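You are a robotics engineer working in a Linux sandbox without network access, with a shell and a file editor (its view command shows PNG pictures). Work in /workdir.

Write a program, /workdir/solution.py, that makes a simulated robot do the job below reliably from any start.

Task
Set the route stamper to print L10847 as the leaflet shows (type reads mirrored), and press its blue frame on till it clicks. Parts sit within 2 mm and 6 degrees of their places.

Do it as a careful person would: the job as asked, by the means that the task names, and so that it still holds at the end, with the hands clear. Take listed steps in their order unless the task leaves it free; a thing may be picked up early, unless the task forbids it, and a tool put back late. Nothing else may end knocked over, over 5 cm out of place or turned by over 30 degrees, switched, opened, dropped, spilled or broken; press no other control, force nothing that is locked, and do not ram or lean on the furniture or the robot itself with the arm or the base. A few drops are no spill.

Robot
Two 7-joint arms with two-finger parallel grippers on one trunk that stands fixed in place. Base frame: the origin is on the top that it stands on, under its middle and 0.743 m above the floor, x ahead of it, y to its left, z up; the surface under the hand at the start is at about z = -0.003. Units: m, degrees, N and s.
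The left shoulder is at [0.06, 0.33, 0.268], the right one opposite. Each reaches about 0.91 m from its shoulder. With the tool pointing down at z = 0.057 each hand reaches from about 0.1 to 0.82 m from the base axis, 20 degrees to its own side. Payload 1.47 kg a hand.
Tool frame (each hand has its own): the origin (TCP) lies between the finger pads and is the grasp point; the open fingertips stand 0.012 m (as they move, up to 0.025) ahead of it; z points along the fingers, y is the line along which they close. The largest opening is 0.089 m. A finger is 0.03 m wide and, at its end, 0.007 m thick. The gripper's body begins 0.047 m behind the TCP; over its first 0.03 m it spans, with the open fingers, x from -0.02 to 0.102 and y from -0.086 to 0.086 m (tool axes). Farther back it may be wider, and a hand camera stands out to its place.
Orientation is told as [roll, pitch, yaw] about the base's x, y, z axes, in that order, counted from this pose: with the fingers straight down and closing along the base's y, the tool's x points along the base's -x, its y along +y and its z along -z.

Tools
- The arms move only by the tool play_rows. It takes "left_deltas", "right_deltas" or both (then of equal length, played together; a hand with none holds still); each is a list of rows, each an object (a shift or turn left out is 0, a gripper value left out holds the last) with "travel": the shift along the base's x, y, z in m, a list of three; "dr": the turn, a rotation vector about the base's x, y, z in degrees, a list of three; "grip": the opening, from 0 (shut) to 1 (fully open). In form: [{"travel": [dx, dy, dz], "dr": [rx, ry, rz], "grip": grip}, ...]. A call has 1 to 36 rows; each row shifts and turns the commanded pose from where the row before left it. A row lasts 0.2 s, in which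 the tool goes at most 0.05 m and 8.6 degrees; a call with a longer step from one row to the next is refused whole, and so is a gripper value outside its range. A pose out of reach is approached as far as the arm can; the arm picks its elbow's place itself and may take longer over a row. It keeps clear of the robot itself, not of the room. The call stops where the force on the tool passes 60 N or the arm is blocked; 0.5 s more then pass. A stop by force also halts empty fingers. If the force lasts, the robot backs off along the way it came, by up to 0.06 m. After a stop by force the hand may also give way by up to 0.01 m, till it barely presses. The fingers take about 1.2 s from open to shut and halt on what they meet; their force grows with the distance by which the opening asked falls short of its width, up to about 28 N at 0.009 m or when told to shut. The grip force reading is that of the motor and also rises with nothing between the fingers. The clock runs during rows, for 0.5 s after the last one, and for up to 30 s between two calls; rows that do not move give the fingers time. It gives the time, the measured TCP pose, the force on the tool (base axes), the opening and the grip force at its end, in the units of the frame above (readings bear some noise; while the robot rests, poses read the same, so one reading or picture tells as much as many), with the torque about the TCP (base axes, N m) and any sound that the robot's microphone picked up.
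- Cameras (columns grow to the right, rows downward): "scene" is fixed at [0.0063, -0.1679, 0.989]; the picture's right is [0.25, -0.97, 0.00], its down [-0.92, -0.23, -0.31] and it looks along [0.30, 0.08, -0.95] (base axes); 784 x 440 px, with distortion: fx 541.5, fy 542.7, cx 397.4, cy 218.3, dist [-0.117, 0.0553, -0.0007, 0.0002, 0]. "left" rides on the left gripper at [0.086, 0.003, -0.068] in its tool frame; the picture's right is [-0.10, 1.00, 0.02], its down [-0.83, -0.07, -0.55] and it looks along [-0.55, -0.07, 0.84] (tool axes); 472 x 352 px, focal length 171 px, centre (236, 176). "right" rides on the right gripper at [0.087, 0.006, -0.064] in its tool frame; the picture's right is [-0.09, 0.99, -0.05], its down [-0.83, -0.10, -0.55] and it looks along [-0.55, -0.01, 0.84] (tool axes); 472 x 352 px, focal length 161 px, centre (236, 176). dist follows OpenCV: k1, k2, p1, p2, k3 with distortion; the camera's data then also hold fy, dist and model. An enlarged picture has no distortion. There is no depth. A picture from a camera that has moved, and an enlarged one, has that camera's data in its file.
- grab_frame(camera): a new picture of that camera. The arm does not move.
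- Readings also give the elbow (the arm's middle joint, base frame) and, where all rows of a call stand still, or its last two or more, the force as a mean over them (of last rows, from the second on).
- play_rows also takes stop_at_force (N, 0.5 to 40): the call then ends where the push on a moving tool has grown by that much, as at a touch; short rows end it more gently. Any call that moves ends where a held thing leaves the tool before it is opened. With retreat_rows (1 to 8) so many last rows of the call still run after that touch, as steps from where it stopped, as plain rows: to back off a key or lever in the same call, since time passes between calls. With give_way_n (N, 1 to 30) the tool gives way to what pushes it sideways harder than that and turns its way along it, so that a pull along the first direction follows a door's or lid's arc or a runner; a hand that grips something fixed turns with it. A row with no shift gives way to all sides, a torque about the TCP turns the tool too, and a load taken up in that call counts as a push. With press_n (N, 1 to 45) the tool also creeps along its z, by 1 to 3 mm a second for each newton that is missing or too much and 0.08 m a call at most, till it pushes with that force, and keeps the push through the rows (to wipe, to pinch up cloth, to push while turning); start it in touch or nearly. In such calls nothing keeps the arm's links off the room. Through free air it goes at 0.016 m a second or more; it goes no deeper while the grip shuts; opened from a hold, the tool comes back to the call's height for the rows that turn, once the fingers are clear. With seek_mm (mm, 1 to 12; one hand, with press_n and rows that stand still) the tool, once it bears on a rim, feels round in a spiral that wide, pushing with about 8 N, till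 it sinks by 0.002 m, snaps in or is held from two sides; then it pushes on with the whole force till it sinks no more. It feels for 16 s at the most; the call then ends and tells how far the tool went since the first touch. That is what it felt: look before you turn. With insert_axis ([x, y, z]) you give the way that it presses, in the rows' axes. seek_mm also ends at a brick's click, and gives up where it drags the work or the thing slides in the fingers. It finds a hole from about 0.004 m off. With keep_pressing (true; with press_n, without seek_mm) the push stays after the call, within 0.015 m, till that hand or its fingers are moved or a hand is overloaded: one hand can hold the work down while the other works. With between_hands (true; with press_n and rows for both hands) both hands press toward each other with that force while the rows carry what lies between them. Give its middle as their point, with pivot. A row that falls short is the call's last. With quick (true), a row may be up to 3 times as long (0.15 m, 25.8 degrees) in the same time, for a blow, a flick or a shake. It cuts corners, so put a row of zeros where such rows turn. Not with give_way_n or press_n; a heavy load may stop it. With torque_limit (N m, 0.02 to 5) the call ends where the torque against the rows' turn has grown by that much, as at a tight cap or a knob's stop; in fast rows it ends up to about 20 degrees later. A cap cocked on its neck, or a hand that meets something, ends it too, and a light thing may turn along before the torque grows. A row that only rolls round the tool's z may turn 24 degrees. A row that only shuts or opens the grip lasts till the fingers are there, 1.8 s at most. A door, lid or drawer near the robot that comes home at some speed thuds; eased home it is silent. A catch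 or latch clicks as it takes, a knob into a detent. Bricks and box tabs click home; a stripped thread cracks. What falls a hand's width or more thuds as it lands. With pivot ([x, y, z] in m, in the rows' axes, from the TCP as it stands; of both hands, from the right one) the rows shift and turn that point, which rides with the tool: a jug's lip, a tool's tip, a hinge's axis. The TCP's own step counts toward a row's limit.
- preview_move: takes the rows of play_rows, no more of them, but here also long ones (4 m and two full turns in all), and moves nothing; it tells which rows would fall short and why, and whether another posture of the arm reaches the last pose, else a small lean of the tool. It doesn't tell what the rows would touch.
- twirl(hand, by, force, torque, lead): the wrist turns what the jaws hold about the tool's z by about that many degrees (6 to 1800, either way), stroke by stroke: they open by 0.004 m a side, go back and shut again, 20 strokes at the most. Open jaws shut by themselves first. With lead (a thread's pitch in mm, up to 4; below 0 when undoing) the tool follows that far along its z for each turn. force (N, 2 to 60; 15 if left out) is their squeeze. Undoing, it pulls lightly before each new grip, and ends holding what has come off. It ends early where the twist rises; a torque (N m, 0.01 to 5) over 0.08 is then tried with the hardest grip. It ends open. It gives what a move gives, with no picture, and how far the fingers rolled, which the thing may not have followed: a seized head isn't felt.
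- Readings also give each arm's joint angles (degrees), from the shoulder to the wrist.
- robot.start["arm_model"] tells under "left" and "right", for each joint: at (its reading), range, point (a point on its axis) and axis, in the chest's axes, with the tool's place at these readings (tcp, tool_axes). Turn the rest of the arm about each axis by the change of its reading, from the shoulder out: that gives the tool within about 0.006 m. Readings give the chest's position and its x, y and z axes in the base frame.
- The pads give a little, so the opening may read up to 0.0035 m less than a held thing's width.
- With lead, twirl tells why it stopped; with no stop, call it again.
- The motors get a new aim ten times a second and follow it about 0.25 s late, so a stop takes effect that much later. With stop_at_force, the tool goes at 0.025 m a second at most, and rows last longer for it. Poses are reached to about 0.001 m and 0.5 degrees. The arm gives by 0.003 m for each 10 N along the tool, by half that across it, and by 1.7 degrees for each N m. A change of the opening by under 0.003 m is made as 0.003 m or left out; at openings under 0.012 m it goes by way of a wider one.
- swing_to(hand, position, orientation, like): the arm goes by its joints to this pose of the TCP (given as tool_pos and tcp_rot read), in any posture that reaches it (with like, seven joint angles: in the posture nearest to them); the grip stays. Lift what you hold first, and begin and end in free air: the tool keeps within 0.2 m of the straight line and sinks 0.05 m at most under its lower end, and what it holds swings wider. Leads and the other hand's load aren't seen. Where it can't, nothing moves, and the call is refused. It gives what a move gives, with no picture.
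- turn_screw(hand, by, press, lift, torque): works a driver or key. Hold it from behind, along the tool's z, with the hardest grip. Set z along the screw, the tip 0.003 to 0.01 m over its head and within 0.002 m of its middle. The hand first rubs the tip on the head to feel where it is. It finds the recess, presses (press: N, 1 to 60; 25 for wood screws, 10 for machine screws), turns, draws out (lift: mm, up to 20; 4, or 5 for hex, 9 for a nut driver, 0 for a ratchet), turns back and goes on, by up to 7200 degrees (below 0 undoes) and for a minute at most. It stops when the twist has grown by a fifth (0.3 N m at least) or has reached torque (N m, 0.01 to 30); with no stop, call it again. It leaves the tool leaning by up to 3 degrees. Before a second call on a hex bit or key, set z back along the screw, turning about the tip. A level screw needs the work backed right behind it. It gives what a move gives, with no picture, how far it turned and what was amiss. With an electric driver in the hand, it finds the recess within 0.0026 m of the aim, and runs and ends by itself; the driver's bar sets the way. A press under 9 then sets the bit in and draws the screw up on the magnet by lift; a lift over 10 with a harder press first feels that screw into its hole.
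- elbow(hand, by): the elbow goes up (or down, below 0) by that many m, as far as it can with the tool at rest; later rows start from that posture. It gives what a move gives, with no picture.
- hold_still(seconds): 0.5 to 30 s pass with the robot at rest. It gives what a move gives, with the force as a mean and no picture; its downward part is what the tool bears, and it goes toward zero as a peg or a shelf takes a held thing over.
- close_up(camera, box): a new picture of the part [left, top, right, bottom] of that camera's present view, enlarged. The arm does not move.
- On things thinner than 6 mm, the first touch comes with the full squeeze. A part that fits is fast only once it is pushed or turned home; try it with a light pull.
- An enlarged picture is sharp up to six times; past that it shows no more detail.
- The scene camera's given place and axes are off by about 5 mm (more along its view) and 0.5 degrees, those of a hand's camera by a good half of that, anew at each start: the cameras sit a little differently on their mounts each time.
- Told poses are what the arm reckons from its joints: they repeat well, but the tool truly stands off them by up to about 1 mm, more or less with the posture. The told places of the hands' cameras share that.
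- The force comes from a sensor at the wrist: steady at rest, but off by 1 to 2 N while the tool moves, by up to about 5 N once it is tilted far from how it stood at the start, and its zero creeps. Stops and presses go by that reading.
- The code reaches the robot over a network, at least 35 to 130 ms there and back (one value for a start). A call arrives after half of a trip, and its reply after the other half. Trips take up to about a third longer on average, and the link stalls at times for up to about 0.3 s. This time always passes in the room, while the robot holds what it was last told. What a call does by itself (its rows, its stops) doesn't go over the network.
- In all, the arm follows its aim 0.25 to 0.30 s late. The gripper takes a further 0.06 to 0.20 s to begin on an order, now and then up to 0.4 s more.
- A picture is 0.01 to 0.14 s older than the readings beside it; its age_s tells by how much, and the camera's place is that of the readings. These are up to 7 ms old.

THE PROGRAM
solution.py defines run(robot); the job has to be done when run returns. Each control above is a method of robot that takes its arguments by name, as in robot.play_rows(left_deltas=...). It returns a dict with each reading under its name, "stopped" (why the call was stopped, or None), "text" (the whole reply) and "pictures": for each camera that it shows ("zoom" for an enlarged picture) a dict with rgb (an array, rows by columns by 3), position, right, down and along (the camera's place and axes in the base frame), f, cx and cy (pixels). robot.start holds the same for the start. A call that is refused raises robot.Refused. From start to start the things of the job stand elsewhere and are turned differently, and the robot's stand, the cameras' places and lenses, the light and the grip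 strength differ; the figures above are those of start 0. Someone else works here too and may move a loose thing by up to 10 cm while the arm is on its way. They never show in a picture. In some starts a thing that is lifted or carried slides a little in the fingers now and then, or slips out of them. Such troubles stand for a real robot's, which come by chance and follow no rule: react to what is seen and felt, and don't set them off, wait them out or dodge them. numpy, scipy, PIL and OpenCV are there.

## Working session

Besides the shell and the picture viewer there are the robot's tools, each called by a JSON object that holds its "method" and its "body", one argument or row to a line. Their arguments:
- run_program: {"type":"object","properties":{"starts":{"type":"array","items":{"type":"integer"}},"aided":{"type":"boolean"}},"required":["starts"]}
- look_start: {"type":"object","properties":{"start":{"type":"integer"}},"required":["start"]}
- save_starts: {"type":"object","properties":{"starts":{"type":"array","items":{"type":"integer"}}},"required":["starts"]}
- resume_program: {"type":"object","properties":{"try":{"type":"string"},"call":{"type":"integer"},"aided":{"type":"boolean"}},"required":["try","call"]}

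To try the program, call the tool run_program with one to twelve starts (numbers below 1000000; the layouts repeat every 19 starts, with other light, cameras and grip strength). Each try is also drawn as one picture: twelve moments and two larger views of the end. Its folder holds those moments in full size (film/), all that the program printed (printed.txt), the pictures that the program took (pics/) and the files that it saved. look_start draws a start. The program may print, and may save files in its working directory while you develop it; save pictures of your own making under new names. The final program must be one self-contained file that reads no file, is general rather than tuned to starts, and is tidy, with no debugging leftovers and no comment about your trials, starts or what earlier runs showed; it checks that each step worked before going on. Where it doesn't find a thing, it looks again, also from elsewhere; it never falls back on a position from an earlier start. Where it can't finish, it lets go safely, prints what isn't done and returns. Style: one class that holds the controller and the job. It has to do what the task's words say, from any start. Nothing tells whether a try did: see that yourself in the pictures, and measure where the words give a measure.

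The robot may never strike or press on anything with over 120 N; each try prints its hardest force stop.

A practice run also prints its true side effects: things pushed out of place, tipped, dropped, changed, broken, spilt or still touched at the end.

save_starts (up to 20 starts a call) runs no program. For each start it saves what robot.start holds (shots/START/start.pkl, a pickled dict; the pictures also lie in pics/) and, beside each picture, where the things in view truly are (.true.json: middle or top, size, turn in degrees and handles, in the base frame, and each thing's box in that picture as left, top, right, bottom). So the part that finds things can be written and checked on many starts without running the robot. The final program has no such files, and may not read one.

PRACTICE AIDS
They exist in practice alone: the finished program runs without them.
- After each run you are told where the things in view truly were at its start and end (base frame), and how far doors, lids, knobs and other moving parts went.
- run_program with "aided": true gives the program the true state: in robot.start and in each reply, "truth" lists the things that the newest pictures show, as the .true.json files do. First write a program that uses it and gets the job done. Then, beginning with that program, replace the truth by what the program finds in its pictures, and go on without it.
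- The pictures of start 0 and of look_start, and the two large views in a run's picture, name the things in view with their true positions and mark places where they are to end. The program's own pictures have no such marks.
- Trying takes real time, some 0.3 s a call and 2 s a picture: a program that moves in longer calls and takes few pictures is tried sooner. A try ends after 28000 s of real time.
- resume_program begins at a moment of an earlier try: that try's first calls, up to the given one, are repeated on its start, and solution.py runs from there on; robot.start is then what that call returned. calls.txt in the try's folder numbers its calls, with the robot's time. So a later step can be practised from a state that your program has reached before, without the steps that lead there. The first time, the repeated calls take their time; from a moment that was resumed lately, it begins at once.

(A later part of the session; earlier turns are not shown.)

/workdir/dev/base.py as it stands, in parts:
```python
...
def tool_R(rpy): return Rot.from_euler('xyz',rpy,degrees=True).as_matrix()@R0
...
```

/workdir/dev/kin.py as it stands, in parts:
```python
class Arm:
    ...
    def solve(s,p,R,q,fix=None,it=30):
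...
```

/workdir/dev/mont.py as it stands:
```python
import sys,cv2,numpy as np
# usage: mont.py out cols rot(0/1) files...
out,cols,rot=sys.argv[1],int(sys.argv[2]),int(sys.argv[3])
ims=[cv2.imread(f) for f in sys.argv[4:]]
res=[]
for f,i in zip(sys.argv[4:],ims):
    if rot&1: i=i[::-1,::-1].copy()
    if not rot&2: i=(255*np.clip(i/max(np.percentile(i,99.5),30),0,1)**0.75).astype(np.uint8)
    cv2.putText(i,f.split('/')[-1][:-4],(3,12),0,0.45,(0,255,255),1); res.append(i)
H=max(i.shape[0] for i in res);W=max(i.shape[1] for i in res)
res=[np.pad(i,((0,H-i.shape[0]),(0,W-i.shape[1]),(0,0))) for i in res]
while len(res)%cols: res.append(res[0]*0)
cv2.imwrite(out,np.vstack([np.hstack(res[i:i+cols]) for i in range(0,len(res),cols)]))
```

View /workdir/v/a.png

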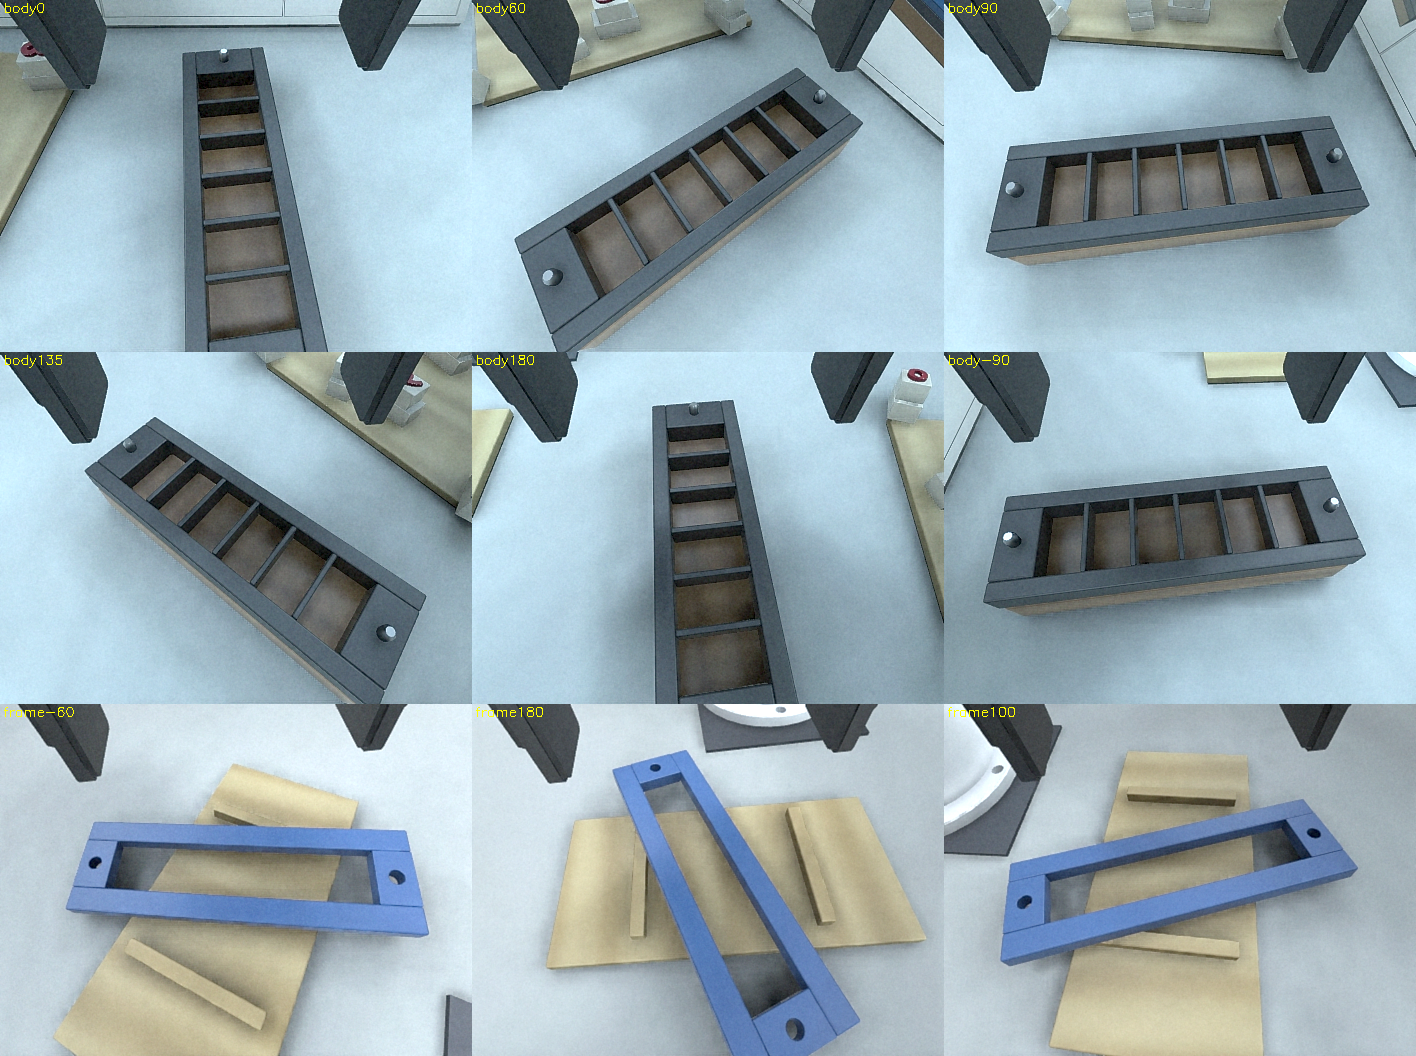

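View /workdir/v/b.png

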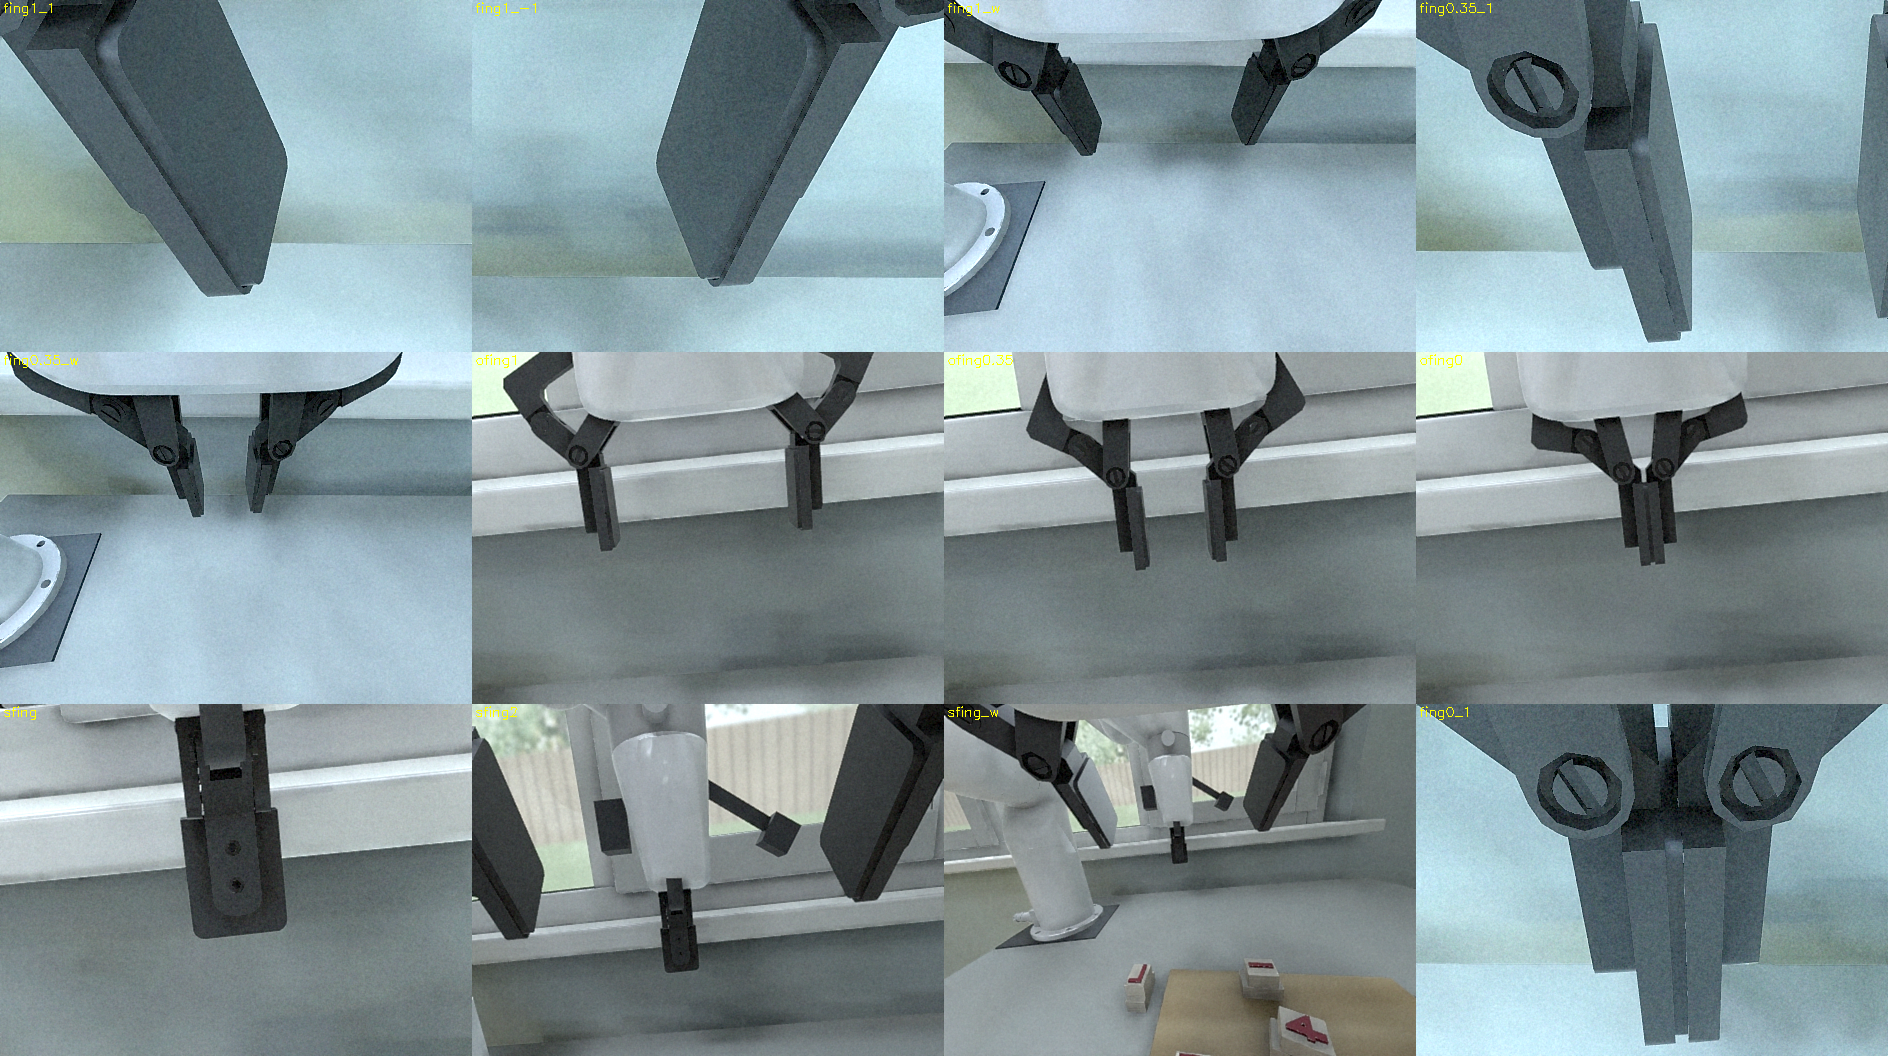

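View /workdir/v/c.png

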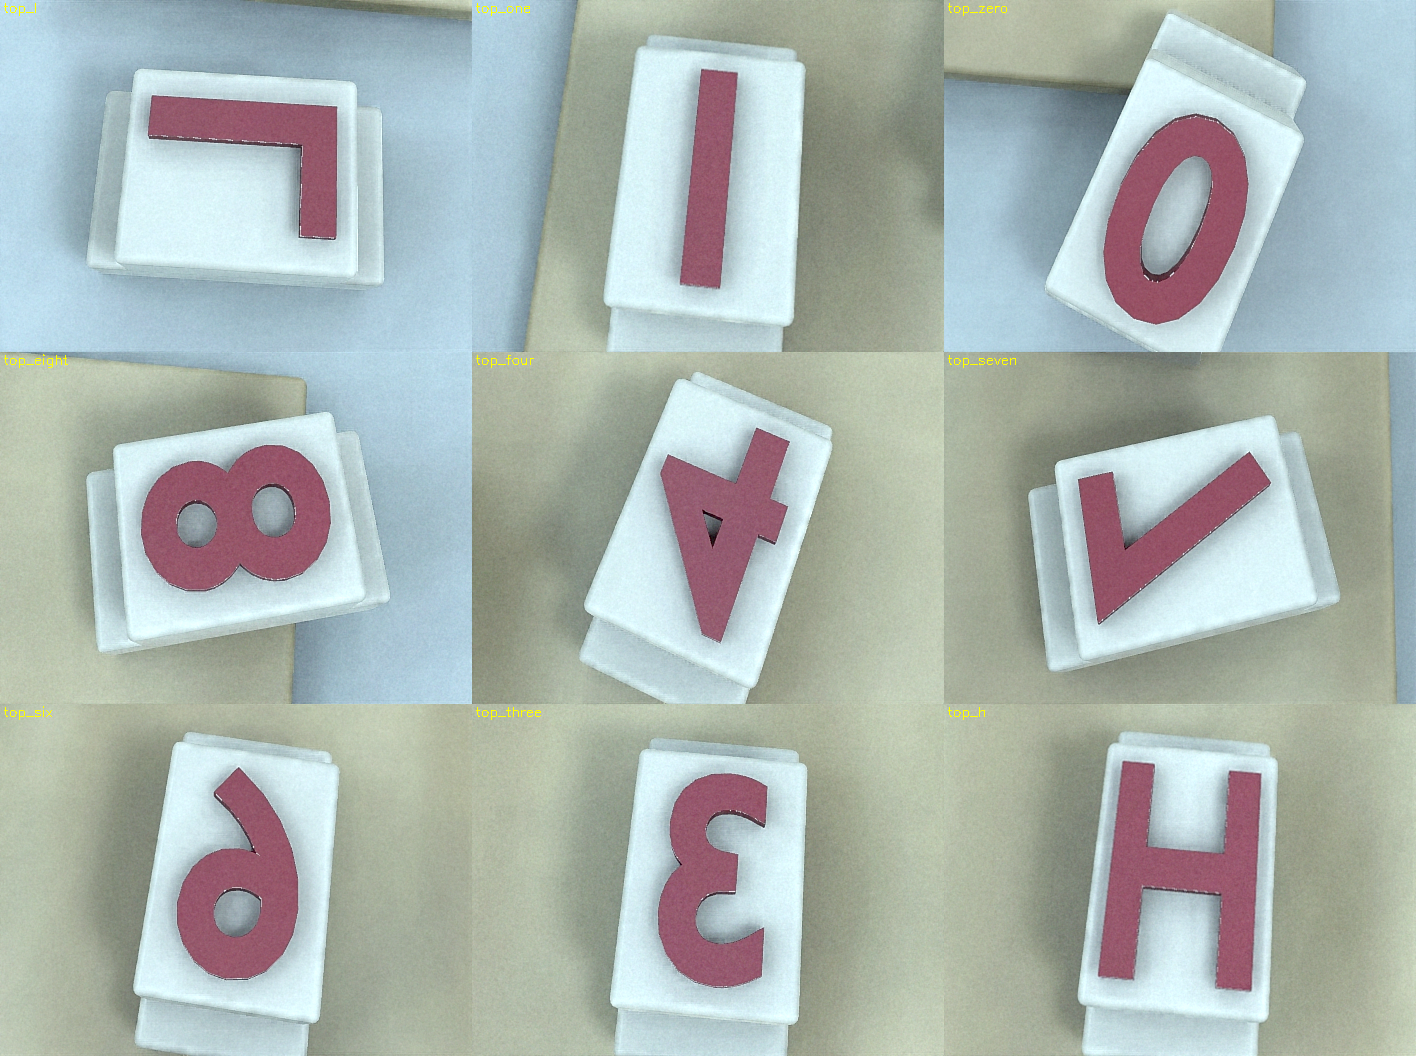

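```bash
cd /workdir; cat > dev/meas.py <<'E'
import numpy as np, cv2, pickle, glob
from scipy.spatial.transform import Rotation as Rot
from base import tool_R
np.set_printoptions(precision=2,suppress=True,linewidth=150)
def pose(R=None,t=(0,0,0)):
    T=np.eye(4); T[:3,3]=t
    if R is not None: T[:3,:3]=R
    return T
def twist(x): return pose(Rot.from_rotvec(x[3:6],degrees=True).as_matrix(),x[:3])
def app(T,P): return P@T[:3,:3].T+T[:3,3]
def load(f,hand):
    d=pickle.load(open(f,'rb')); st=d['state']
    d['T']=pose(Rot.from_matrix(np.c_[d['right'],d['down'],d['along']]).as_matrix(),d['position']*1000)
    d['tool']=pose(tool_R(st[hand+'_tcp_rot']),np.array(st[hand+'_tool_pos'])*1000)
    d['img']=cv2.GaussianBlur(d['rgb'].astype(np.float32),(0,0),0.7); d['name']=f.split('/')[-1][:-4]; d['hand']=hand
    return d
def proj(v,Pc): return Pc[:,:2]/Pc[:,2:]*v['f']+[v['cx']-.5,v['cy']-.5]
def rect(x0,x1,y0,y1): return np.array([[x0,y0],[x1,y0],[x1,y1],[x0,y1]],float)
def circ(x,y,r,n=16): a=np.arange(n)*2*np.pi/n; r=r/np.cos(np.pi/n); return np.c_[x+r*np.cos(a),y+r*np.sin(a)]
def edges(prisms,step):
    E=[]
    for k,(rings,z0,z1,rad,use) in enumerate(prisms):
        for ring in rings:
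            d=np.roll(ring,-1,0)-ring; ln=np.linalg.norm(d,axis=1); t=d/ln[:,None]; n=np.c_[t[:,1],-t[:,0],0*ln]
            for i in range(len(ring)):
                m=max(1,int(ln[i]/step+.137))
                for u in (np.arange(m)+(1 if m>3 else .5))/(m+(m>3)):
                    q=ring[i]+u*d[i]
                    if 't' in use: E.append([*q,z1,*t[i],0,*n[i],0,0,1,rad,k])
                    if 'b' in use: E.append([*q,z0,*t[i],0,*n[i],0,0,-1,rad,k])
                m=int((z1-z0)/step+.137)
                if 'v' in use and n[i]@n[i-1]<.5 and np.cross(n[i-1],n[i])[2]>0:
                    for u in (np.arange(m)+1)/(m+1): E.append([*ring[i],z0+u*(z1-z0),0,0,1,*n[i],*n[i-1],rad,k])
    return np.array(E)
def hidden(prisms,P,C):
    D=C-P; h=np.zeros(len(P),bool)
    for rings,z0,z1,rad,use in prisms:
        a=np.vstack(rings); lo=np.r_[a.min(0),z0]+.15; hi=np.r_[a.max(0),z1]-.15
        m=np.zeros((int((hi[1]-lo[1])*10)+3,int((hi[0]-lo[0])*10)+3),np.uint8)
        cv2.fillPoly(m,[np.int32((r-lo[:2])*10) for r in rings],1); m=cv2.erode(m,np.ones((5,5)))
        with np.errstate(all='ignore'): ta,tb=(lo-P)/D,(hi-P)/D
        t0=np.maximum(np.minimum(ta,tb).max(1),0); t1=np.maximum(ta,tb).min(1); i=np.where(t1>t0)[0]
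        for u in np.linspace(0.01,.99,24):
            q=np.int32((P[i]+D[i]*(t0[i]+u*(t1[i]-t0[i]))[:,None]-lo)[:,:2]*10); h[i]|=m[q[:,1],q[:,0]]>0
    return h
def place(E,M,v):
    C=np.linalg.inv(M)[:3,3]; P,t,n1,n2,rad=E[:,:3],E[:,3:6],E[:,6:9],E[:,9:12],E[:,12:13]
    w=C-P; w/=np.linalg.norm(w,axis=1)[:,None]; f1=(w*n1).sum(1); f2=(w*n2).sum(1)
    sil=f1*f2<0; o=np.cross(t,w); o/=np.linalg.norm(o,axis=1)[:,None]; o*=np.sign((o*(n1+n2)).sum(1))[:,None]
    Q=P-rad*(n1+n2)+rad*np.where(sil[:,None],o,(n1+n2)/2**.5)
    uv=proj(v,app(M,Q)); d=proj(v,app(M,Q+.1*t))-uv; d/=np.linalg.norm(d,axis=1)[:,None]
    n=np.c_[d[:,1],-d[:,0]]; n*=np.sign((n*(proj(v,app(M,Q+.1*o))-uv)).sum(1))[:,None]
    return uv,n,d,sil,(sil|(np.minimum(f1,f2)>.15)),C
def search(v,uv,n,d,rng):
    s=np.arange(-rng-1,rng+1.01,.5)
    g=uv[:,None,None]+s[None,:,None,None]*n[:,None,None]+np.array([-2,-1,0,1,2.])[None,None,:,None]*d[:,None,None]
    g=g.reshape(len(uv),-1,2).astype(np.float32)
    pr=cv2.remap(v['img'],g[...,0],g[...,1],cv2.INTER_LINEAR,borderMode=cv2.BORDER_REPLICATE).reshape(len(uv),len(s),5,3).mean(2)
    e=np.linalg.norm(pr[:,2:]-pr[:,:-2],axis=2); s=s[1:-1]
    pk=(e[:,1:-1]>=e[:,2:])&(e[:,1:-1]>=e[:,:-2])
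    k=np.argmax(e[:,1:-1]*pk*np.exp(-.5*(s[1:-1]/rng*1.3)**2),1)+1; i=np.arange(len(k))
    a,b,c=e[i,k-1],e[i,k],e[i,k+1]
    return s[k]+.25*(a-c)/np.minimum(a-2*b+c,-1e-6),b*pk[i,k-1]
def bundle(model,Mf,x0,sig,views,step=2,rngs=(3,2,1.2,.7,.5,.5),silonly=False,out=None,thr=2.,mask=None):
    x=np.array(x0,float); sig=np.array(sig,float)
    for rmm in rngs:
        pr=model(x); E=edges(pr,step); obs=[]
        for j,v in enumerate(views):
            M=Mf(x,j); uv,n,d,sil,vis,C=place(E,M,v)
            if silonly is True: vis&=sil
            elif silonly: vis&=sil|~np.isin(E[:,13],silonly)
            vis&=(uv>4).all(1)&(uv<[468,348]).all(1)
            i=np.where(vis)[0]; i=i[~hidden(pr,E[i,:3],C)]
            if mask: i=i[mask(v,uv[i],E[i])]
            px=v['f']/np.median(app(M,E[i,:3])[:,2])
            o,st=search(v,uv[i],n[i],d[i],max(2,round(rmm*px)))
            ok=st>thr; i=i[ok]; obs.append((i,uv[i]+o[ok,None]*n[i],n[i],px))
        def res(x,E): return np.concatenate([((place(E[i],Mf(x,j),views[j])[0]-q)*n).sum(1)/px for j,(i,q,n,px) in enumerate(obs)])
        r=res(x,E); J=np.zeros((len(r),len(x)))
        for k in range(len(x)):
            y=x.copy(); y[k]+=1e-4; p2=model(y)
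            same=all(a[1:]==b[1:] and np.array_equal(np.vstack(a[0]),np.vstack(b[0])) for a,b in zip(pr,p2))
            J[:,k]=(res(y,E if same else edges(p2,step))-r)/1e-4
        dx=0*x
        for _ in range(10):
            w=1/(1+((r+J@dx)/(rmm/4))**2)**2/.3**2
            dx=np.linalg.solve(J.T@(J*w[:,None])+np.diag(sig**-2),-J.T@(w*r)-(x-x0)/sig**2)
        x+=dx; rr=r+J@dx
    print('n',len(r),'med',np.median(abs(rr)).round(3))
    if out:
        ims=[];E=edges(model(x),step)
        for j,v in enumerate(views):
            im=v['rgb'][...,::-1]; im=(255*np.clip(im/np.percentile(im,99.5),0,1)**.7).astype(np.uint8)
            i=obs[j][0]; i=i[i<len(E)]
            for p in place(E[i],Mf(x,j),v)[0]: cv2.circle(im,tuple(np.int32(p*16)),12,(0,255,0),-1,cv2.LINE_AA,4)
            cv2.imwrite(f'v/{out}_{v["name"]}.png',im)
    return x
def cam(v,m):
    "true camera pose; m = shift in tool axes, turn in tool axes about the camera"
    L=np.linalg.inv(v['tool'])@v['T']; L[:3,:3]=twist(m)[:3,:3]@L[:3,:3]; L[:3,3]+=m[:3]; return v['tool']@L
E
cat > dev/m_body.py <<'E'
from meas import *
R='runs/004_start0/'; yaws=(0,60,90,135,180,-90)
views=[load(R+f'body{y}{s}.pkl','left') for y in yaws for s in('','_0','_1','_2')]
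names='L W h1 pitch w l rad px pinr pinh hw Lw Ww'.split()
d0=[175,53,14,22,20,36,.6,76,2,8,38,175,53]
def model(x):
    L,W,h1,p,w,l,rad,px,pr,ph,hw,Lw,Ww=x[12:25]
    return [([rect(-L/2,L/2,-W/2,W/2)]+[rect((i-2.5)*p-w/2,(i-2.5)*p+w/2,-l/2,l/2)[::-1] for i in range(6)],-h1,0,rad,'tv'),
            ([rect(-Lw/2,Lw/2,-Ww/2,Ww/2)],-hw,-h1,rad,'btv'),([circ(px,0,pr,8),circ(-px,0,pr,8)],0,ph,0,'t')]
T0=pose(t=[331,-159,35])
def Mf(x,j): return np.linalg.inv(cam(views[j],x[6:12]))@pose(t=x[25+3*(j//4):28+3*(j//4)])@T0@twist(x[:6])
x0=np.r_[0,0,0,0,0,1,np.zeros(6),d0,np.zeros(18)]
x=bundle(model,Mf,x0,np.r_[5,5,.3,.01,.01,2,4,4,4,.3,.3,.3,[.01]*13,[.01]*18],views,rngs=(6,5,4,3,2),silonly=True,thr=5)
print(x[:12])
sig=np.r_[5,5,.3,.01,.01,2,4,4,4,.5,.5,.5,[2]*6,.3,[2]*6,[.4]*18]; 
x=bundle(model,Mf,x,sig,views,rngs=(2,1.5,1,1,.7,.5,.5),out='b')
print(x[:6],x[6:12]);print(dict(zip(names,x[12:25].round(2).tolist())));print(x[25:].reshape(-1,3))
E
PYTHONPATH=dev python3 dev/m_body.py;  python3 dev/mont.py v/a.png 3 3 v/b_body{60,60_0,60_1,90_2,135_0,180_1}.png
```

```text
Traceback (most recent call last):
  File "/workdir/dev/m_body.py", line 1, in <module>
    from meas import *
  File "/workdir/dev/meas.py", line 1, in <module>
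    import numpy as np, cv2, pickle, glob
ModuleNotFoundError: No module named 'cv2'
[ WARN:0@0.018] global loadsave.cpp:275 findDecoder imread_('v/b_body60.png'): can't open/read file: check file path/integrity
[ WARN:0@0.018] global loadsave.cpp:275 findDecoder imread_('v/b_body60_0.png'): can't open/read file: check file path/integrity
[ WARN:0@0.018] global loadsave.cpp:275 findDecoder imread_('v/b_body60_1.png'): can't open/read file: check file path/integrity
[ WARN:0@0.018] global loadsave.cpp:275 findDecoder imread_('v/b_body90_2.png'): can't open/read file: check file path/integrity
[ WARN:0@0.018] global loadsave.cpp:275 findDecoder imread_('v/b_body135_0.png'): can't open/read file: check file path/integrity
[ WARN:0@0.018] global loadsave.cpp:275 findDecoder imread_('v/b_body180_1.png'): can't open/read file: check file path/integrity
Traceback (most recent call last):
  File "/workdir/dev/mont.py", line 7, in <module>
    if rot&1: i=i[::-1,::-1].copy()
                ~^^^^^^^^^^^
TypeError: 'NoneType' object is not subscriptable
```

View /workdir/v/a.png

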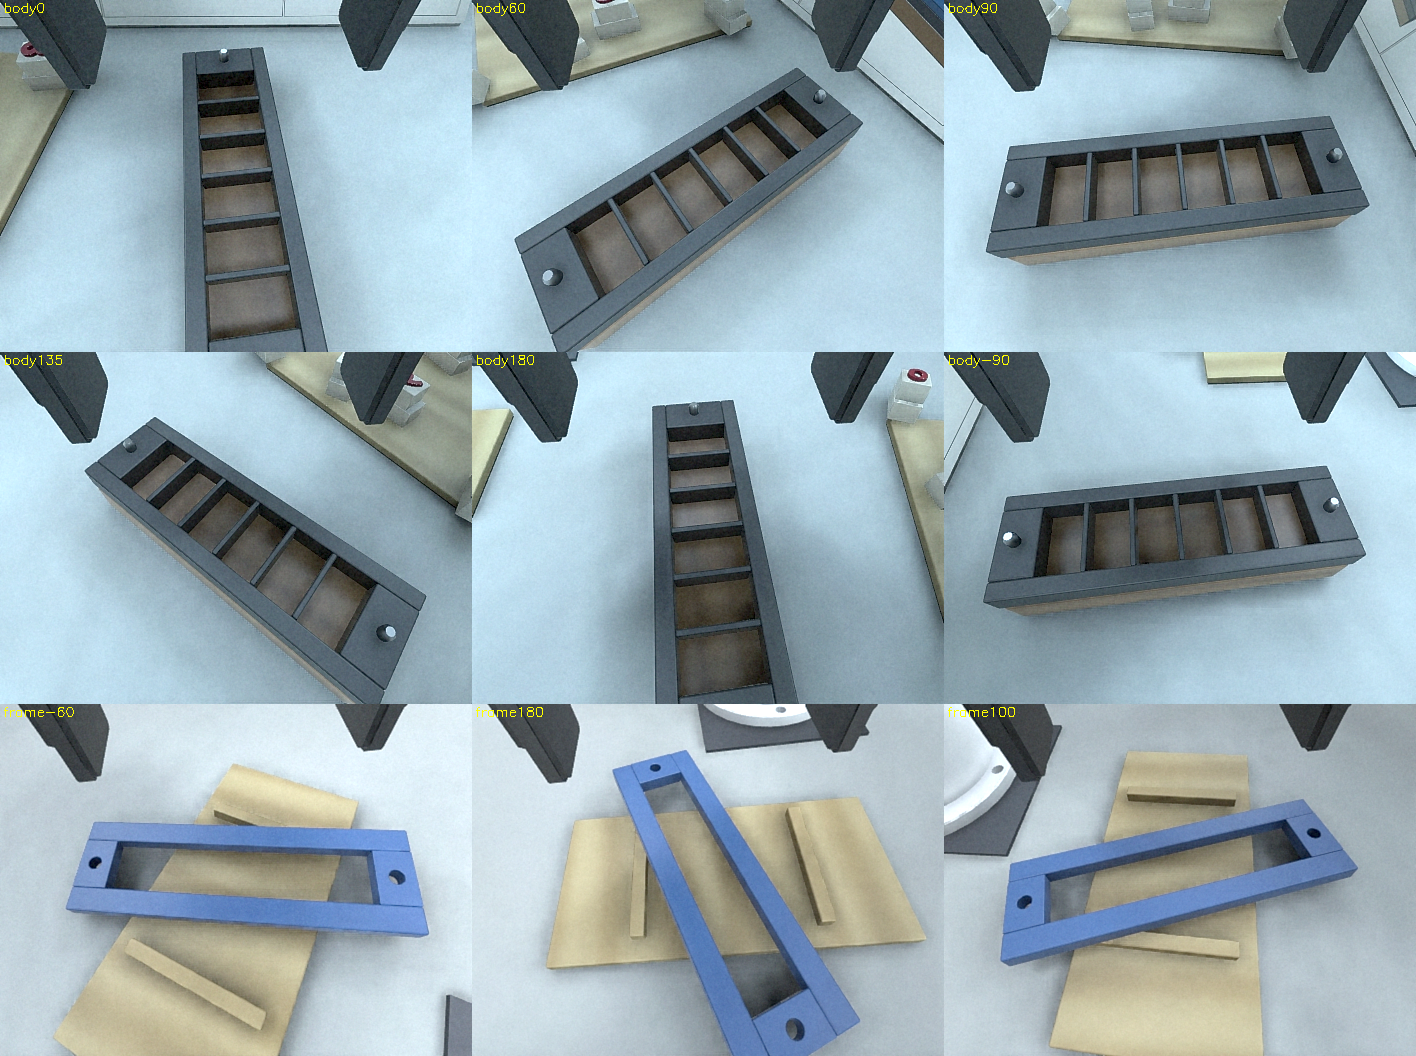

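```bash
cd /workdir; time python3 dev/m_body.py &&  python3 dev/mont.py v/a.png 3 3 v/b_body{60,60_0,60_1,90_2,135_0,180_1}.png
```

```text
n 5245 med 0.116
[ 0.52 -0.39 -0.01 -0.01  0.    1.71 -2.21  0.46  2.99  0.03  0.61 -0.22]
n 8491 med 0.059
[ 0.51 -0.35 -0.02 -0.01  0.    1.71] [-1.25  0.39  2.55  0.    0.36 -0.23]
{'L': 176.39, 'W': 53.15, 'h1': 13.83, 'pitch': 22.55, 'w': 22.22, 'l': 36.06, 'rad': 0.67, 'px': 79.08, 'pinr': 1.83, 'pinh': 7.22, 'hw': 36.54, 'Lw': 171.73, 'Ww': 53.62}
[[-0.28  0.03  0.16]
 [ 0.    0.07 -0.15]
 [ 0.05 -0.01  0.  ]
 [-0.12  0.17 -0.31]
 [ 0.26  0.05  0.31]
 [ 0.08 -0.3  -0.03]]
real	0m6.547s
user	0m7.850s
sys	0m0.155s
```

```bash
cd /workdir; sed -i 's/^d0=.*/d0=[176,53,14,22.7,20.6,36,.6,79,1.8,7.2,37,176,53]/; s/^x0=np.r_\[0,0,0,0,0,1,np.zeros(6)/x0=np.r_[.5,-.35,0.5,0,0,1.7,-1.2,.4,2,0,.3,-.2/; /rngs=(6,5,4,3,2)/d; s/^print(x\[:12\])/x=x0/; s/rngs=(2,1.5,1,1,.7,.5,.5)/rngs=(1,1,.7,.7,.5,.5,.5)/' dev/m_body.py; python3 dev/m_body.py &&  python3 dev/mont.py v/a.png 3 3 v/b_body{60,60_0,60_1,90_2,135_0,180_1}.png
```

```text
n 8742 med 0.05
[ 0.52 -0.35  0.49 -0.   -0.    1.67] [-0.62  0.34  0.82 -0.04  0.32 -0.2 ]
{'L': 177.78, 'W': 53.51, 'h1': 13.82, 'pitch': 23.21, 'w': 21.17, 'l': 36.47, 'rad': 0.42, 'px': 79.76, 'pinr': 1.84, 'pinh': 7.38, 'hw': 36.66, 'Lw': 172.96, 'Ww': 53.99}
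[[-0.29  0.02  0.18]
 [-0.05  0.09 -0.19]
 [ 0.03  0.02 -0.04]
 [ 0.01  0.15 -0.19]
 [ 0.21  0.06  0.3 ]
 [ 0.09 -0.33 -0.07]]
```

View /workdir/v/a.png

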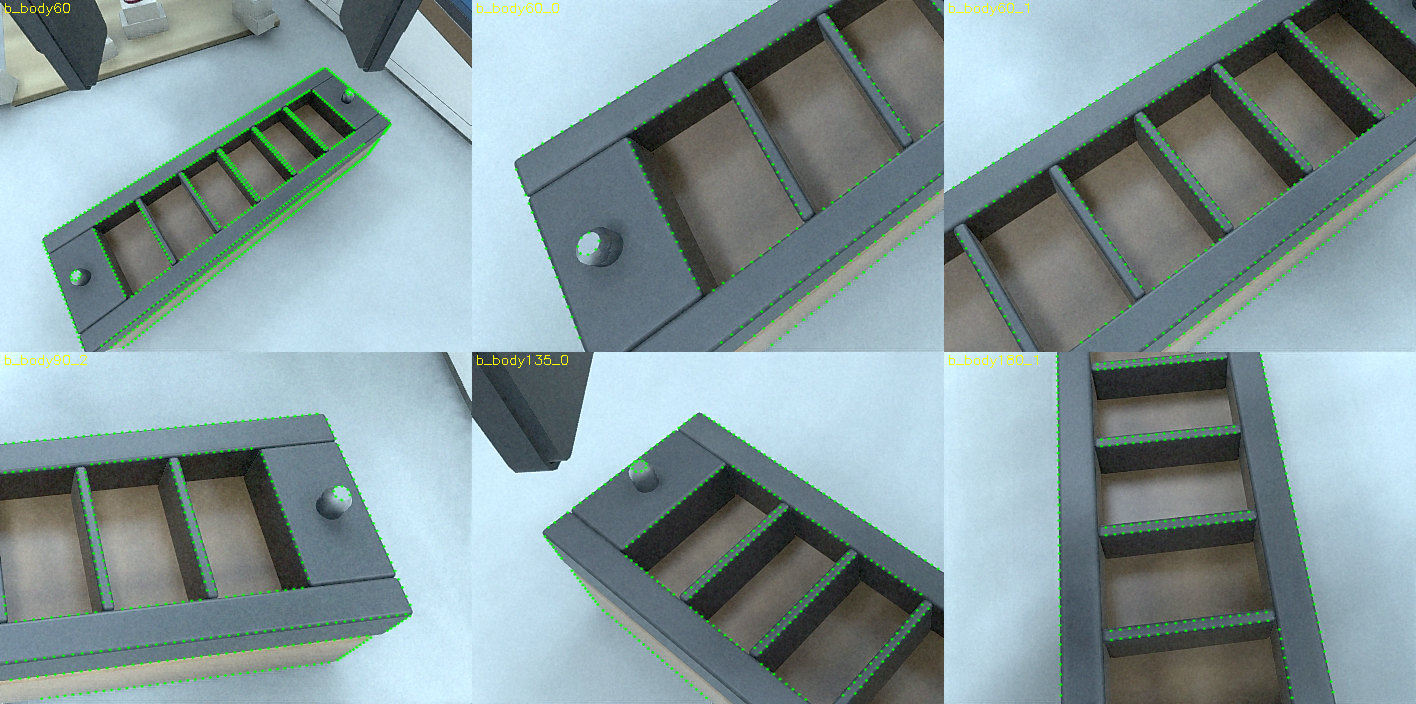

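```bash
cd /workdir; sed -i 's/^d0=.*/d0=[175,52.7,13.6,22.85,20.84,35.9,.45,78.5,1.8,7.3,38.7,175,52.7]/; s/^sig=np.r_.*/sig=np.r_[5,5,.1,.01,.01,2,4,4,4,.5,.5,.5,.001,[2]*5,.3,[2]*4,.01,.1,[.4]*18]/; s/-1.2,.4,2,0,.3/-2.2,.4,3,0,.3/; s/.5,-.35,0.5,/.5,-.35,0.7,/' dev/m_body.py; python3 dev/m_body.py
cat > dev/m_block.py <<'E'
from meas import *
R='runs/004_start0/'
tr={'four':(362,92,5,63),'seven':(309,4,5,6),'one':(360,140,5,-101),'l':(243,154,-3,-9),'eight':(430,-38,5,3),'three':(432,51,5,-100),'six':(351,5,5,-103),'h':(292,76,5,-100)}
views=[load(R+f'four{y}.pkl','left') for y in (0,70,140,-150,-80)]+[load(R+f'top_{k}.pkl','left') for k in tr]
keys=['four']*5+list(tr)
ex=['four','one','three','seven','six']
views+=[load(f'runs/002_start0/blk_{k}.pkl','left') for k in ex]; keys+=ex
m=np.array([-2.2,.35,3.1,-.04,.32,-.2]); S=175/172
names='w Lf hf Lh hh rad wh'.split(); d0=np.array([19,34,13,27,28.5,.6,19])
def model(x):
    w,Lf,hf,Lh,hh,rad,wh=x[:7]*S
    return [([rect(-w/2,w/2,-Lf/2,Lf/2)],0,hf,rad,'tbv'),([rect(-wh/2,wh/2,-Lh/2,Lh/2)],hf,hh,rad,'tv')]
K=list(tr)
def Tb(x,k):
    t=tr[k];y=x[7+4*K.index(k):][:4]
    return twist(np.r_[np.array(t[:3])+y[:3],0,0,t[3]+y[3]])
def Mf(x,j): return np.linalg.inv(cam(views[j],m))@pose(t=x[39+3*j:42+3*j])@Tb(x,keys[j])
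def notred(v,uv,E):
    im=v['img']; r=cv2.dilate(np.uint8(im[...,0]>1.4*im[...,1]+3),np.ones((13,13))); return r[np.int32(uv[:,1]),np.int32(uv[:,0])]==0
for v in views:
    im=v['img']; r=cv2.dilate(np.uint8(im[...,0]>1.4*im[...,1]+3),np.ones((9,9))); v['img0']=im
    v['img']=cv2.GaussianBlur(cv2.inpaint(v['rgb'],r,3,cv2.INPAINT_TELEA).astype(np.float32),(0,0),.8)
x0=np.r_[d0,np.zeros(32+3*len(views))]
x=bundle(model,Mf,x0,np.r_[1,1,1,1,1,.2,1,[1,1,.3,1]*8,[.3]*3*len(views)],views,step=1.5,rngs=(1.5,1.2,1,.7,.5,.4),out='k',thr=1.5,mask=notred)
print(dict(zip(names,x[:7].round(2).tolist())));print(x[7:39].reshape(-1,4).T);print(x[39:].reshape(-1,3).T)
pickle.dump({v['name']:Mf(x,j) for j,v in enumerate(views)},open('dev/blockM.pkl','wb'))
E
python3 dev/m_block.py; python3 dev/mont.py v/a.png 3 3 v/k_four{0,70,140,-150}.png v/k_top_{l,eight}.png
```

```text
n 8575 med 0.049
[ 0.51 -0.4   0.7  -0.   -0.    1.68] [-1.77  0.38  2.14 -0.    0.41 -0.2 ]
{'L': 175.0, 'W': 52.87, 'h1': 12.85, 'pitch': 22.92, 'w': 21.16, 'l': 36.57, 'rad': -0.19, 'px': 78.42, 'pinr': 1.83, 'pinh': 7.9, 'hw': 35.73, 'Lw': 175.0, 'Ww': 52.79}
[[ 0.    0.09 -0.12]
 [-0.03 -0.04  0.01]
 [ 0.07 -0.16  0.16]
 [-0.06  0.06 -0.14]
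 [-0.07  0.11 -0.02]
 [ 0.08 -0.06  0.1 ]]
n 2382 med 0.049
{'w': 18.86, 'Lf': 33.85, 'hf': 13.35, 'Lh': 24.95, 'hh': 27.62, 'rad': 0.59, 'wh': 18.95}
[[ 0.23  0.51  0.1   0.97  1.08 -0.42  0.63 -0.47]
 [-0.01  0.38  0.13 -0.34  0.13  0.17 -0.06  0.19]
 [ 0.21  0.04 -0.01  0.11  0.    0.22  0.1   0.03]
 [-0.1   0.4   0.1   0.38  0.18 -0.04 -0.17 -0.17]]
[[ 0.13 -0.12 -0.16 -0.15  0.2  -0.04 -0.21  0.23  0.09  0.1  -0.35 -0.35 -0.04  0.16 -0.22  0.31  0.26  0.41]
 [-0.1   0.24  0.08 -0.34 -0.11  0.02 -0.16 -0.12 -0.03  0.01 -0.25 -0.24  0.02  0.22  0.13  0.26  0.19  0.23]
 [ 0.04  0.1   0.08 -0.03 -0.02 -0.04  0.05 -0.03  0.11  0.   -0.05 -0.03  0.03  0.08  0.02  0.27 -0.01  0.14]]
```

View /workdir/v/a.png

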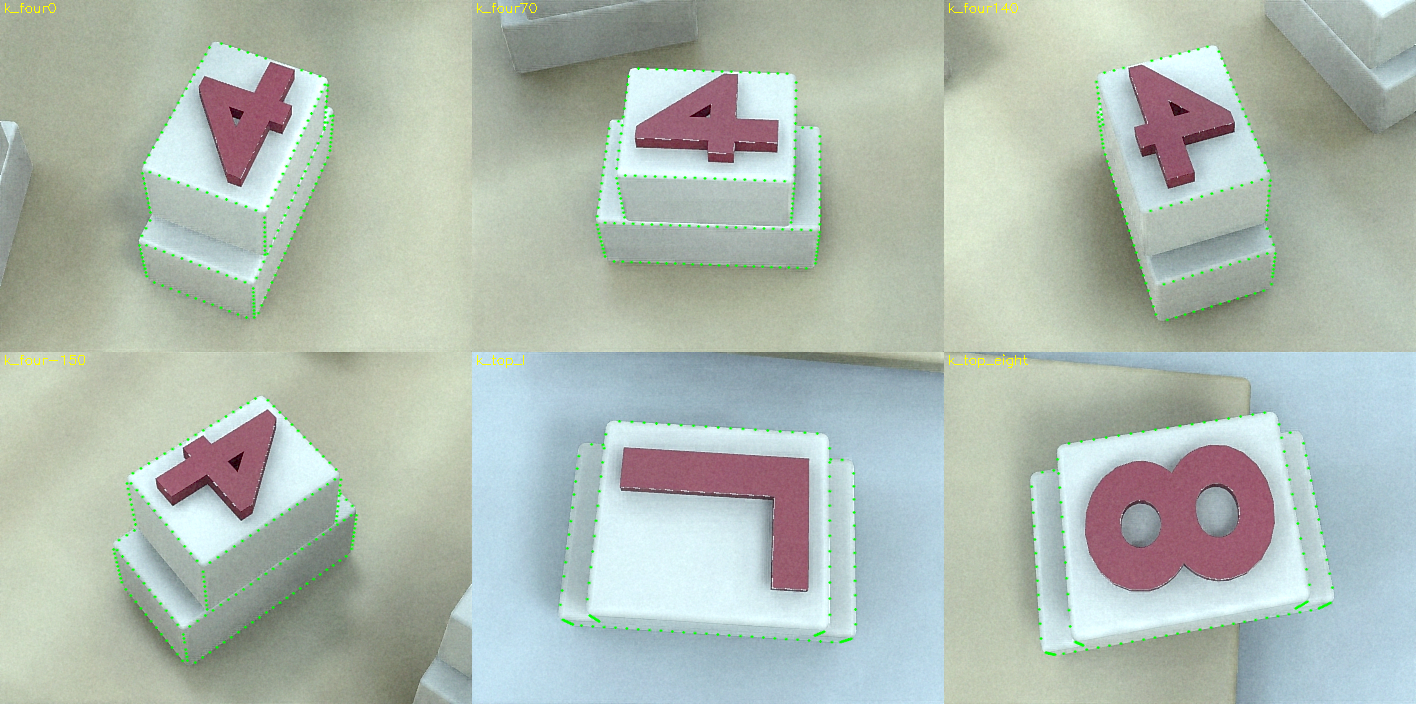

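```bash
cd /workdir; sed -i 's/,.001,\[2\]\*5,.3,/,.001,[2]*5,.001,/; s/,35.9,.45,78.5/,35.9,.55,78.5/' dev/m_body.py; python3 dev/m_body.py | head -3
cat > dev/m_glyph.py <<'E'
from meas import *
Ms=pickle.load(open('dev/blockM.pkl','rb')); S=175/172
# zero: own fit
v=load('runs/004_start0/top_zero.pkl','left'); m=np.array([-2.2,.35,3.1,-.04,.32,-.2])
im=v['img']; r=cv2.dilate(np.uint8(im[...,0]>1.4*im[...,1]+3),np.ones((9,9))); v['img']=cv2.GaussianBlur(cv2.inpaint(v['rgb'],r,3,cv2.INPAINT_TELEA).astype(np.float32),(0,0),.8)
mod=lambda x:[([rect(-9.5,9.5,-17,17)*S],0,13.4*S,.6,'tbv'),([rect(-9.5,9.5,-12.5,12.5)*S],13.4*S,27.6*S,.6,'tv')]
Mf=lambda x,j:np.linalg.inv(cam(v,m))@twist([228.5,2,18,0,0,60])@twist([0,0,0,16,0,0])@twist(x)@pose(t=[0,0,-15.5])
x=bundle(mod,Mf,np.zeros(6),[1,1,1,2,2,2],[v],step=1.5,rngs=(2,1.5,1,.7,.5),thr=1.5); print(x); Ms['top_zero']=Mf(x,0)
ims=[]
for k in 'l one zero eight four seven six three h'.split():
    v=load(f'runs/004_start0/top_{k}.pkl','left'); K=16
    X,Y=np.meshgrid(np.arange(-10*K,10*K+1)/K,-np.arange(-13*K,13*K+1)/K)
    uv=proj(v,app(Ms['top_'+k],np.c_[X.ravel(),Y.ravel(),0*X.ravel()+30.2]*S)).reshape(*X.shape,2).astype(np.float32)
    im=cv2.remap(v['img'],uv[...,0],uv[...,1],cv2.INTER_LINEAR)
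    g=im[...,1]; red=im[...,0]>1.3*g; th=(np.median(g[red])+np.percentile(g[~red],40))/2
    mk=np.uint8((g<th)&(im[...,0]>1.02*g))
    cs,_=cv2.findContours(mk,cv2.RETR_CCOMP,cv2.CHAIN_APPROX_NONE)
    o=np.uint8(np.clip(im/im.max(),0,1)*255)[...,::-1].copy()
    for c in cs:
        if cv2.contourArea(c)<200: continue
        a=cv2.approxPolyDP(c,3.0 if k in('zero','eight','six','three') else 5,True)[:,0]; cv2.polylines(o,[a],True,(0,255,0))
        print(k,[(round(p[0]/K-10,1),round(13-p[1]/K,1)) for p in a.tolist()])
    for i in range(0,21,2): cv2.line(o,(i*K,0),(i*K,6+(i==10)*500),(255,0,0))
    cv2.line(o,(0,13*K),(400,13*K),(255,0,0)); ims.append(o)
cv2.imwrite('v/a.png',np.vstack([np.hstack(ims[:5]),np.hstack(ims[5:]+[o*0])]))
E
python3 dev/m_glyph.py
```

```text
n 8523 med 0.053
[ 0.48 -0.45  0.7  -0.   -0.01  1.68] [-1.71  0.4   2.53  0.    0.4  -0.2 ]
{'L': 175.0, 'W': 53.14, 'h1': 13.44, 'pitch': 22.96, 'w': 20.34, 'l': 36.15, 'rad': 0.55, 'px': 78.28, 'pinr': 1.83, 'pinh': 7.67, 'hw': 36.06, 'Lw': 175.0, 'Ww': 52.79}
n 92 med 0.152
[-0.9  -1.   -0.5  -0.38  0.45 -0.69]
l [(6.1, 10.0), (2.0, 9.8), (1.9, -6.1), (-6.1, -6.2), (-6.1, -9.9), (6.2, -9.9)]
one [(-1.8, 9.9), (-2.0, -9.9), (1.8, -10.1), (2.0, 9.8)]
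zero [(-6.4, 13.0), (-6.9, 9.4), (-6.7, 6.2), (-5.9, 3.3), (-4.7, 1.0), (-2.4, -0.9), (-0.2, -1.4), (2.1, -0.8), (4.1, 1.3), (4.9, 2.8), (5.7, 5.6), (5.9, 9.4), (5.4, 12.9), (1.6, 13.0), (2.1, 9.6), (1.8, 6.1), (0.9, 3.9), (-0.5, 3.1), (-1.4, 3.4), (-2.0, 4.1), (-2.8, 6.7), (-2.9, 9.6), (-2.4, 13.0)]
eight [(-0.4, 10.0), (-2.2, 9.7), (-3.9, 8.8), (-5.2, 7.4), (-6.0, 5.9), (-6.3, 4.2), (-6.2, 3.1), (-5.4, 1.3), (-4.6, 0.2), (-6.1, -1.8), (-6.5, -4.3), (-6.2, -6.0), (-5.2, -7.7), (-3.9, -8.9), (-2.1, -9.7), (0.3, -9.9), (3.2, -9.2), (4.9, -7.9), (6.1, -5.9), (6.4, -3.8), (6.0, -1.8), (4.5, 0.2), (5.9, 2.9), (5.8, 6.1), (4.9, 7.6), (3.6, 8.9), (1.7, 9.8)]
eight [(-0.2, -1.8), (1.4, -2.1), (2.1, -2.8), (2.3, -3.7), (1.9, -5.1), (0.2, -6.1), (-1.6, -5.7), (-2.1, -5.2), (-2.5, -4.1), (-2.1, -2.7), (-1.4, -2.1)]
eight [(-1.0, 6.1), (0.5, 6.1), (1.8, 4.9), (1.9, 4.1), (1.6, 3.1), (0.6, 2.2), (-0.7, 2.2), (-1.5, 2.6), (-2.1, 3.4), (-2.1, 4.8), (-1.7, 5.6)]
four [(-4.7, 9.2), (-4.9, -0.4), (-6.8, -0.9), (-6.8, -4.6), (-4.9, -4.8), (-4.8, -10.6), (-1.1, -10.7), (-0.9, -4.9), (6.8, -4.6), (6.9, -2.6), (-2.9, 9.2)]
four [(-0.8, -0.2), (0.0, 0.4), (0.9, -0.7), (-0.6, -0.8)]
seven [(-6.6, 9.9), (2.0, -9.8), (2.5, -9.9), (5.5, -8.6), (-0.4, 5.9), (6.6, 6.2), (6.7, 9.9)]
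six [(-1.8, 10.6), (-3.9, 8.1), (-4.0, 7.6), (-0.6, 4.7), (0.8, 2.8), (-2.4, 2.4), (-4.1, 1.4), (-5.2, 0.2), (-5.9, -1.2), (-6.2, -3.4), (-5.9, -5.1), (-5.1, -6.6), (-3.6, -8.2), (-2.0, -9.0), (-0.2, -9.2), (1.8, -8.9), (3.5, -8.1), (4.8, -6.7), (5.9, -4.6), (6.2, -2.1), (5.8, 0.9), (5.1, 3.1), (3.4, 5.9), (1.0, 8.6)]
six [(0.9, -1.2), (2.1, -1.7), (2.3, -2.1), (1.9, -4.2), (0.4, -5.4), (-1.3, -5.1), (-2.2, -3.7), (-1.9, -2.2), (-1.0, -1.4)]
three [(0.8, 11.2), (-1.2, 11.0), (-2.8, 10.3), (-4.1, 9.2), (-4.8, 7.8), (-5.1, 4.6), (-4.6, 3.2), (-3.7, 1.8), (-5.1, -0.2), (-5.4, -2.8), (-5.1, -4.6), (-4.4, -6.1), (-2.8, -7.7), (-0.9, -8.5), (1.1, -8.8), (3.3, -8.4), (5.4, -7.4), (5.4, -3.4), (5.2, -3.2), (3.1, -4.4), (1.4, -4.9), (-0.6, -4.6), (-1.4, -3.4), (-1.5, -2.6), (-1.1, -1.5), (-0.3, -0.8), (2.1, -0.4), (2.4, 0.6), (2.3, 3.2), (-0.5, 4.0), (-1.1, 4.8), (-0.9, 6.2), (-0.3, 6.8), (1.0, 7.2), (2.9, 6.9), (4.6, 6.2), (5.0, 6.7), (4.9, 10.2), (3.3, 10.9)]
h [(-7.4, 11.4), (-7.4, -8.4), (-4.0, -8.4), (-3.8, -0.6), (2.4, -0.5), (4.0, -0.8), (4.1, -8.4), (7.4, -8.5), (7.4, 11.4), (4.0, 11.2), (3.8, 3.4), (-1.7, 3.3), (-3.9, 3.7), (-4.1, 11.4)]
```

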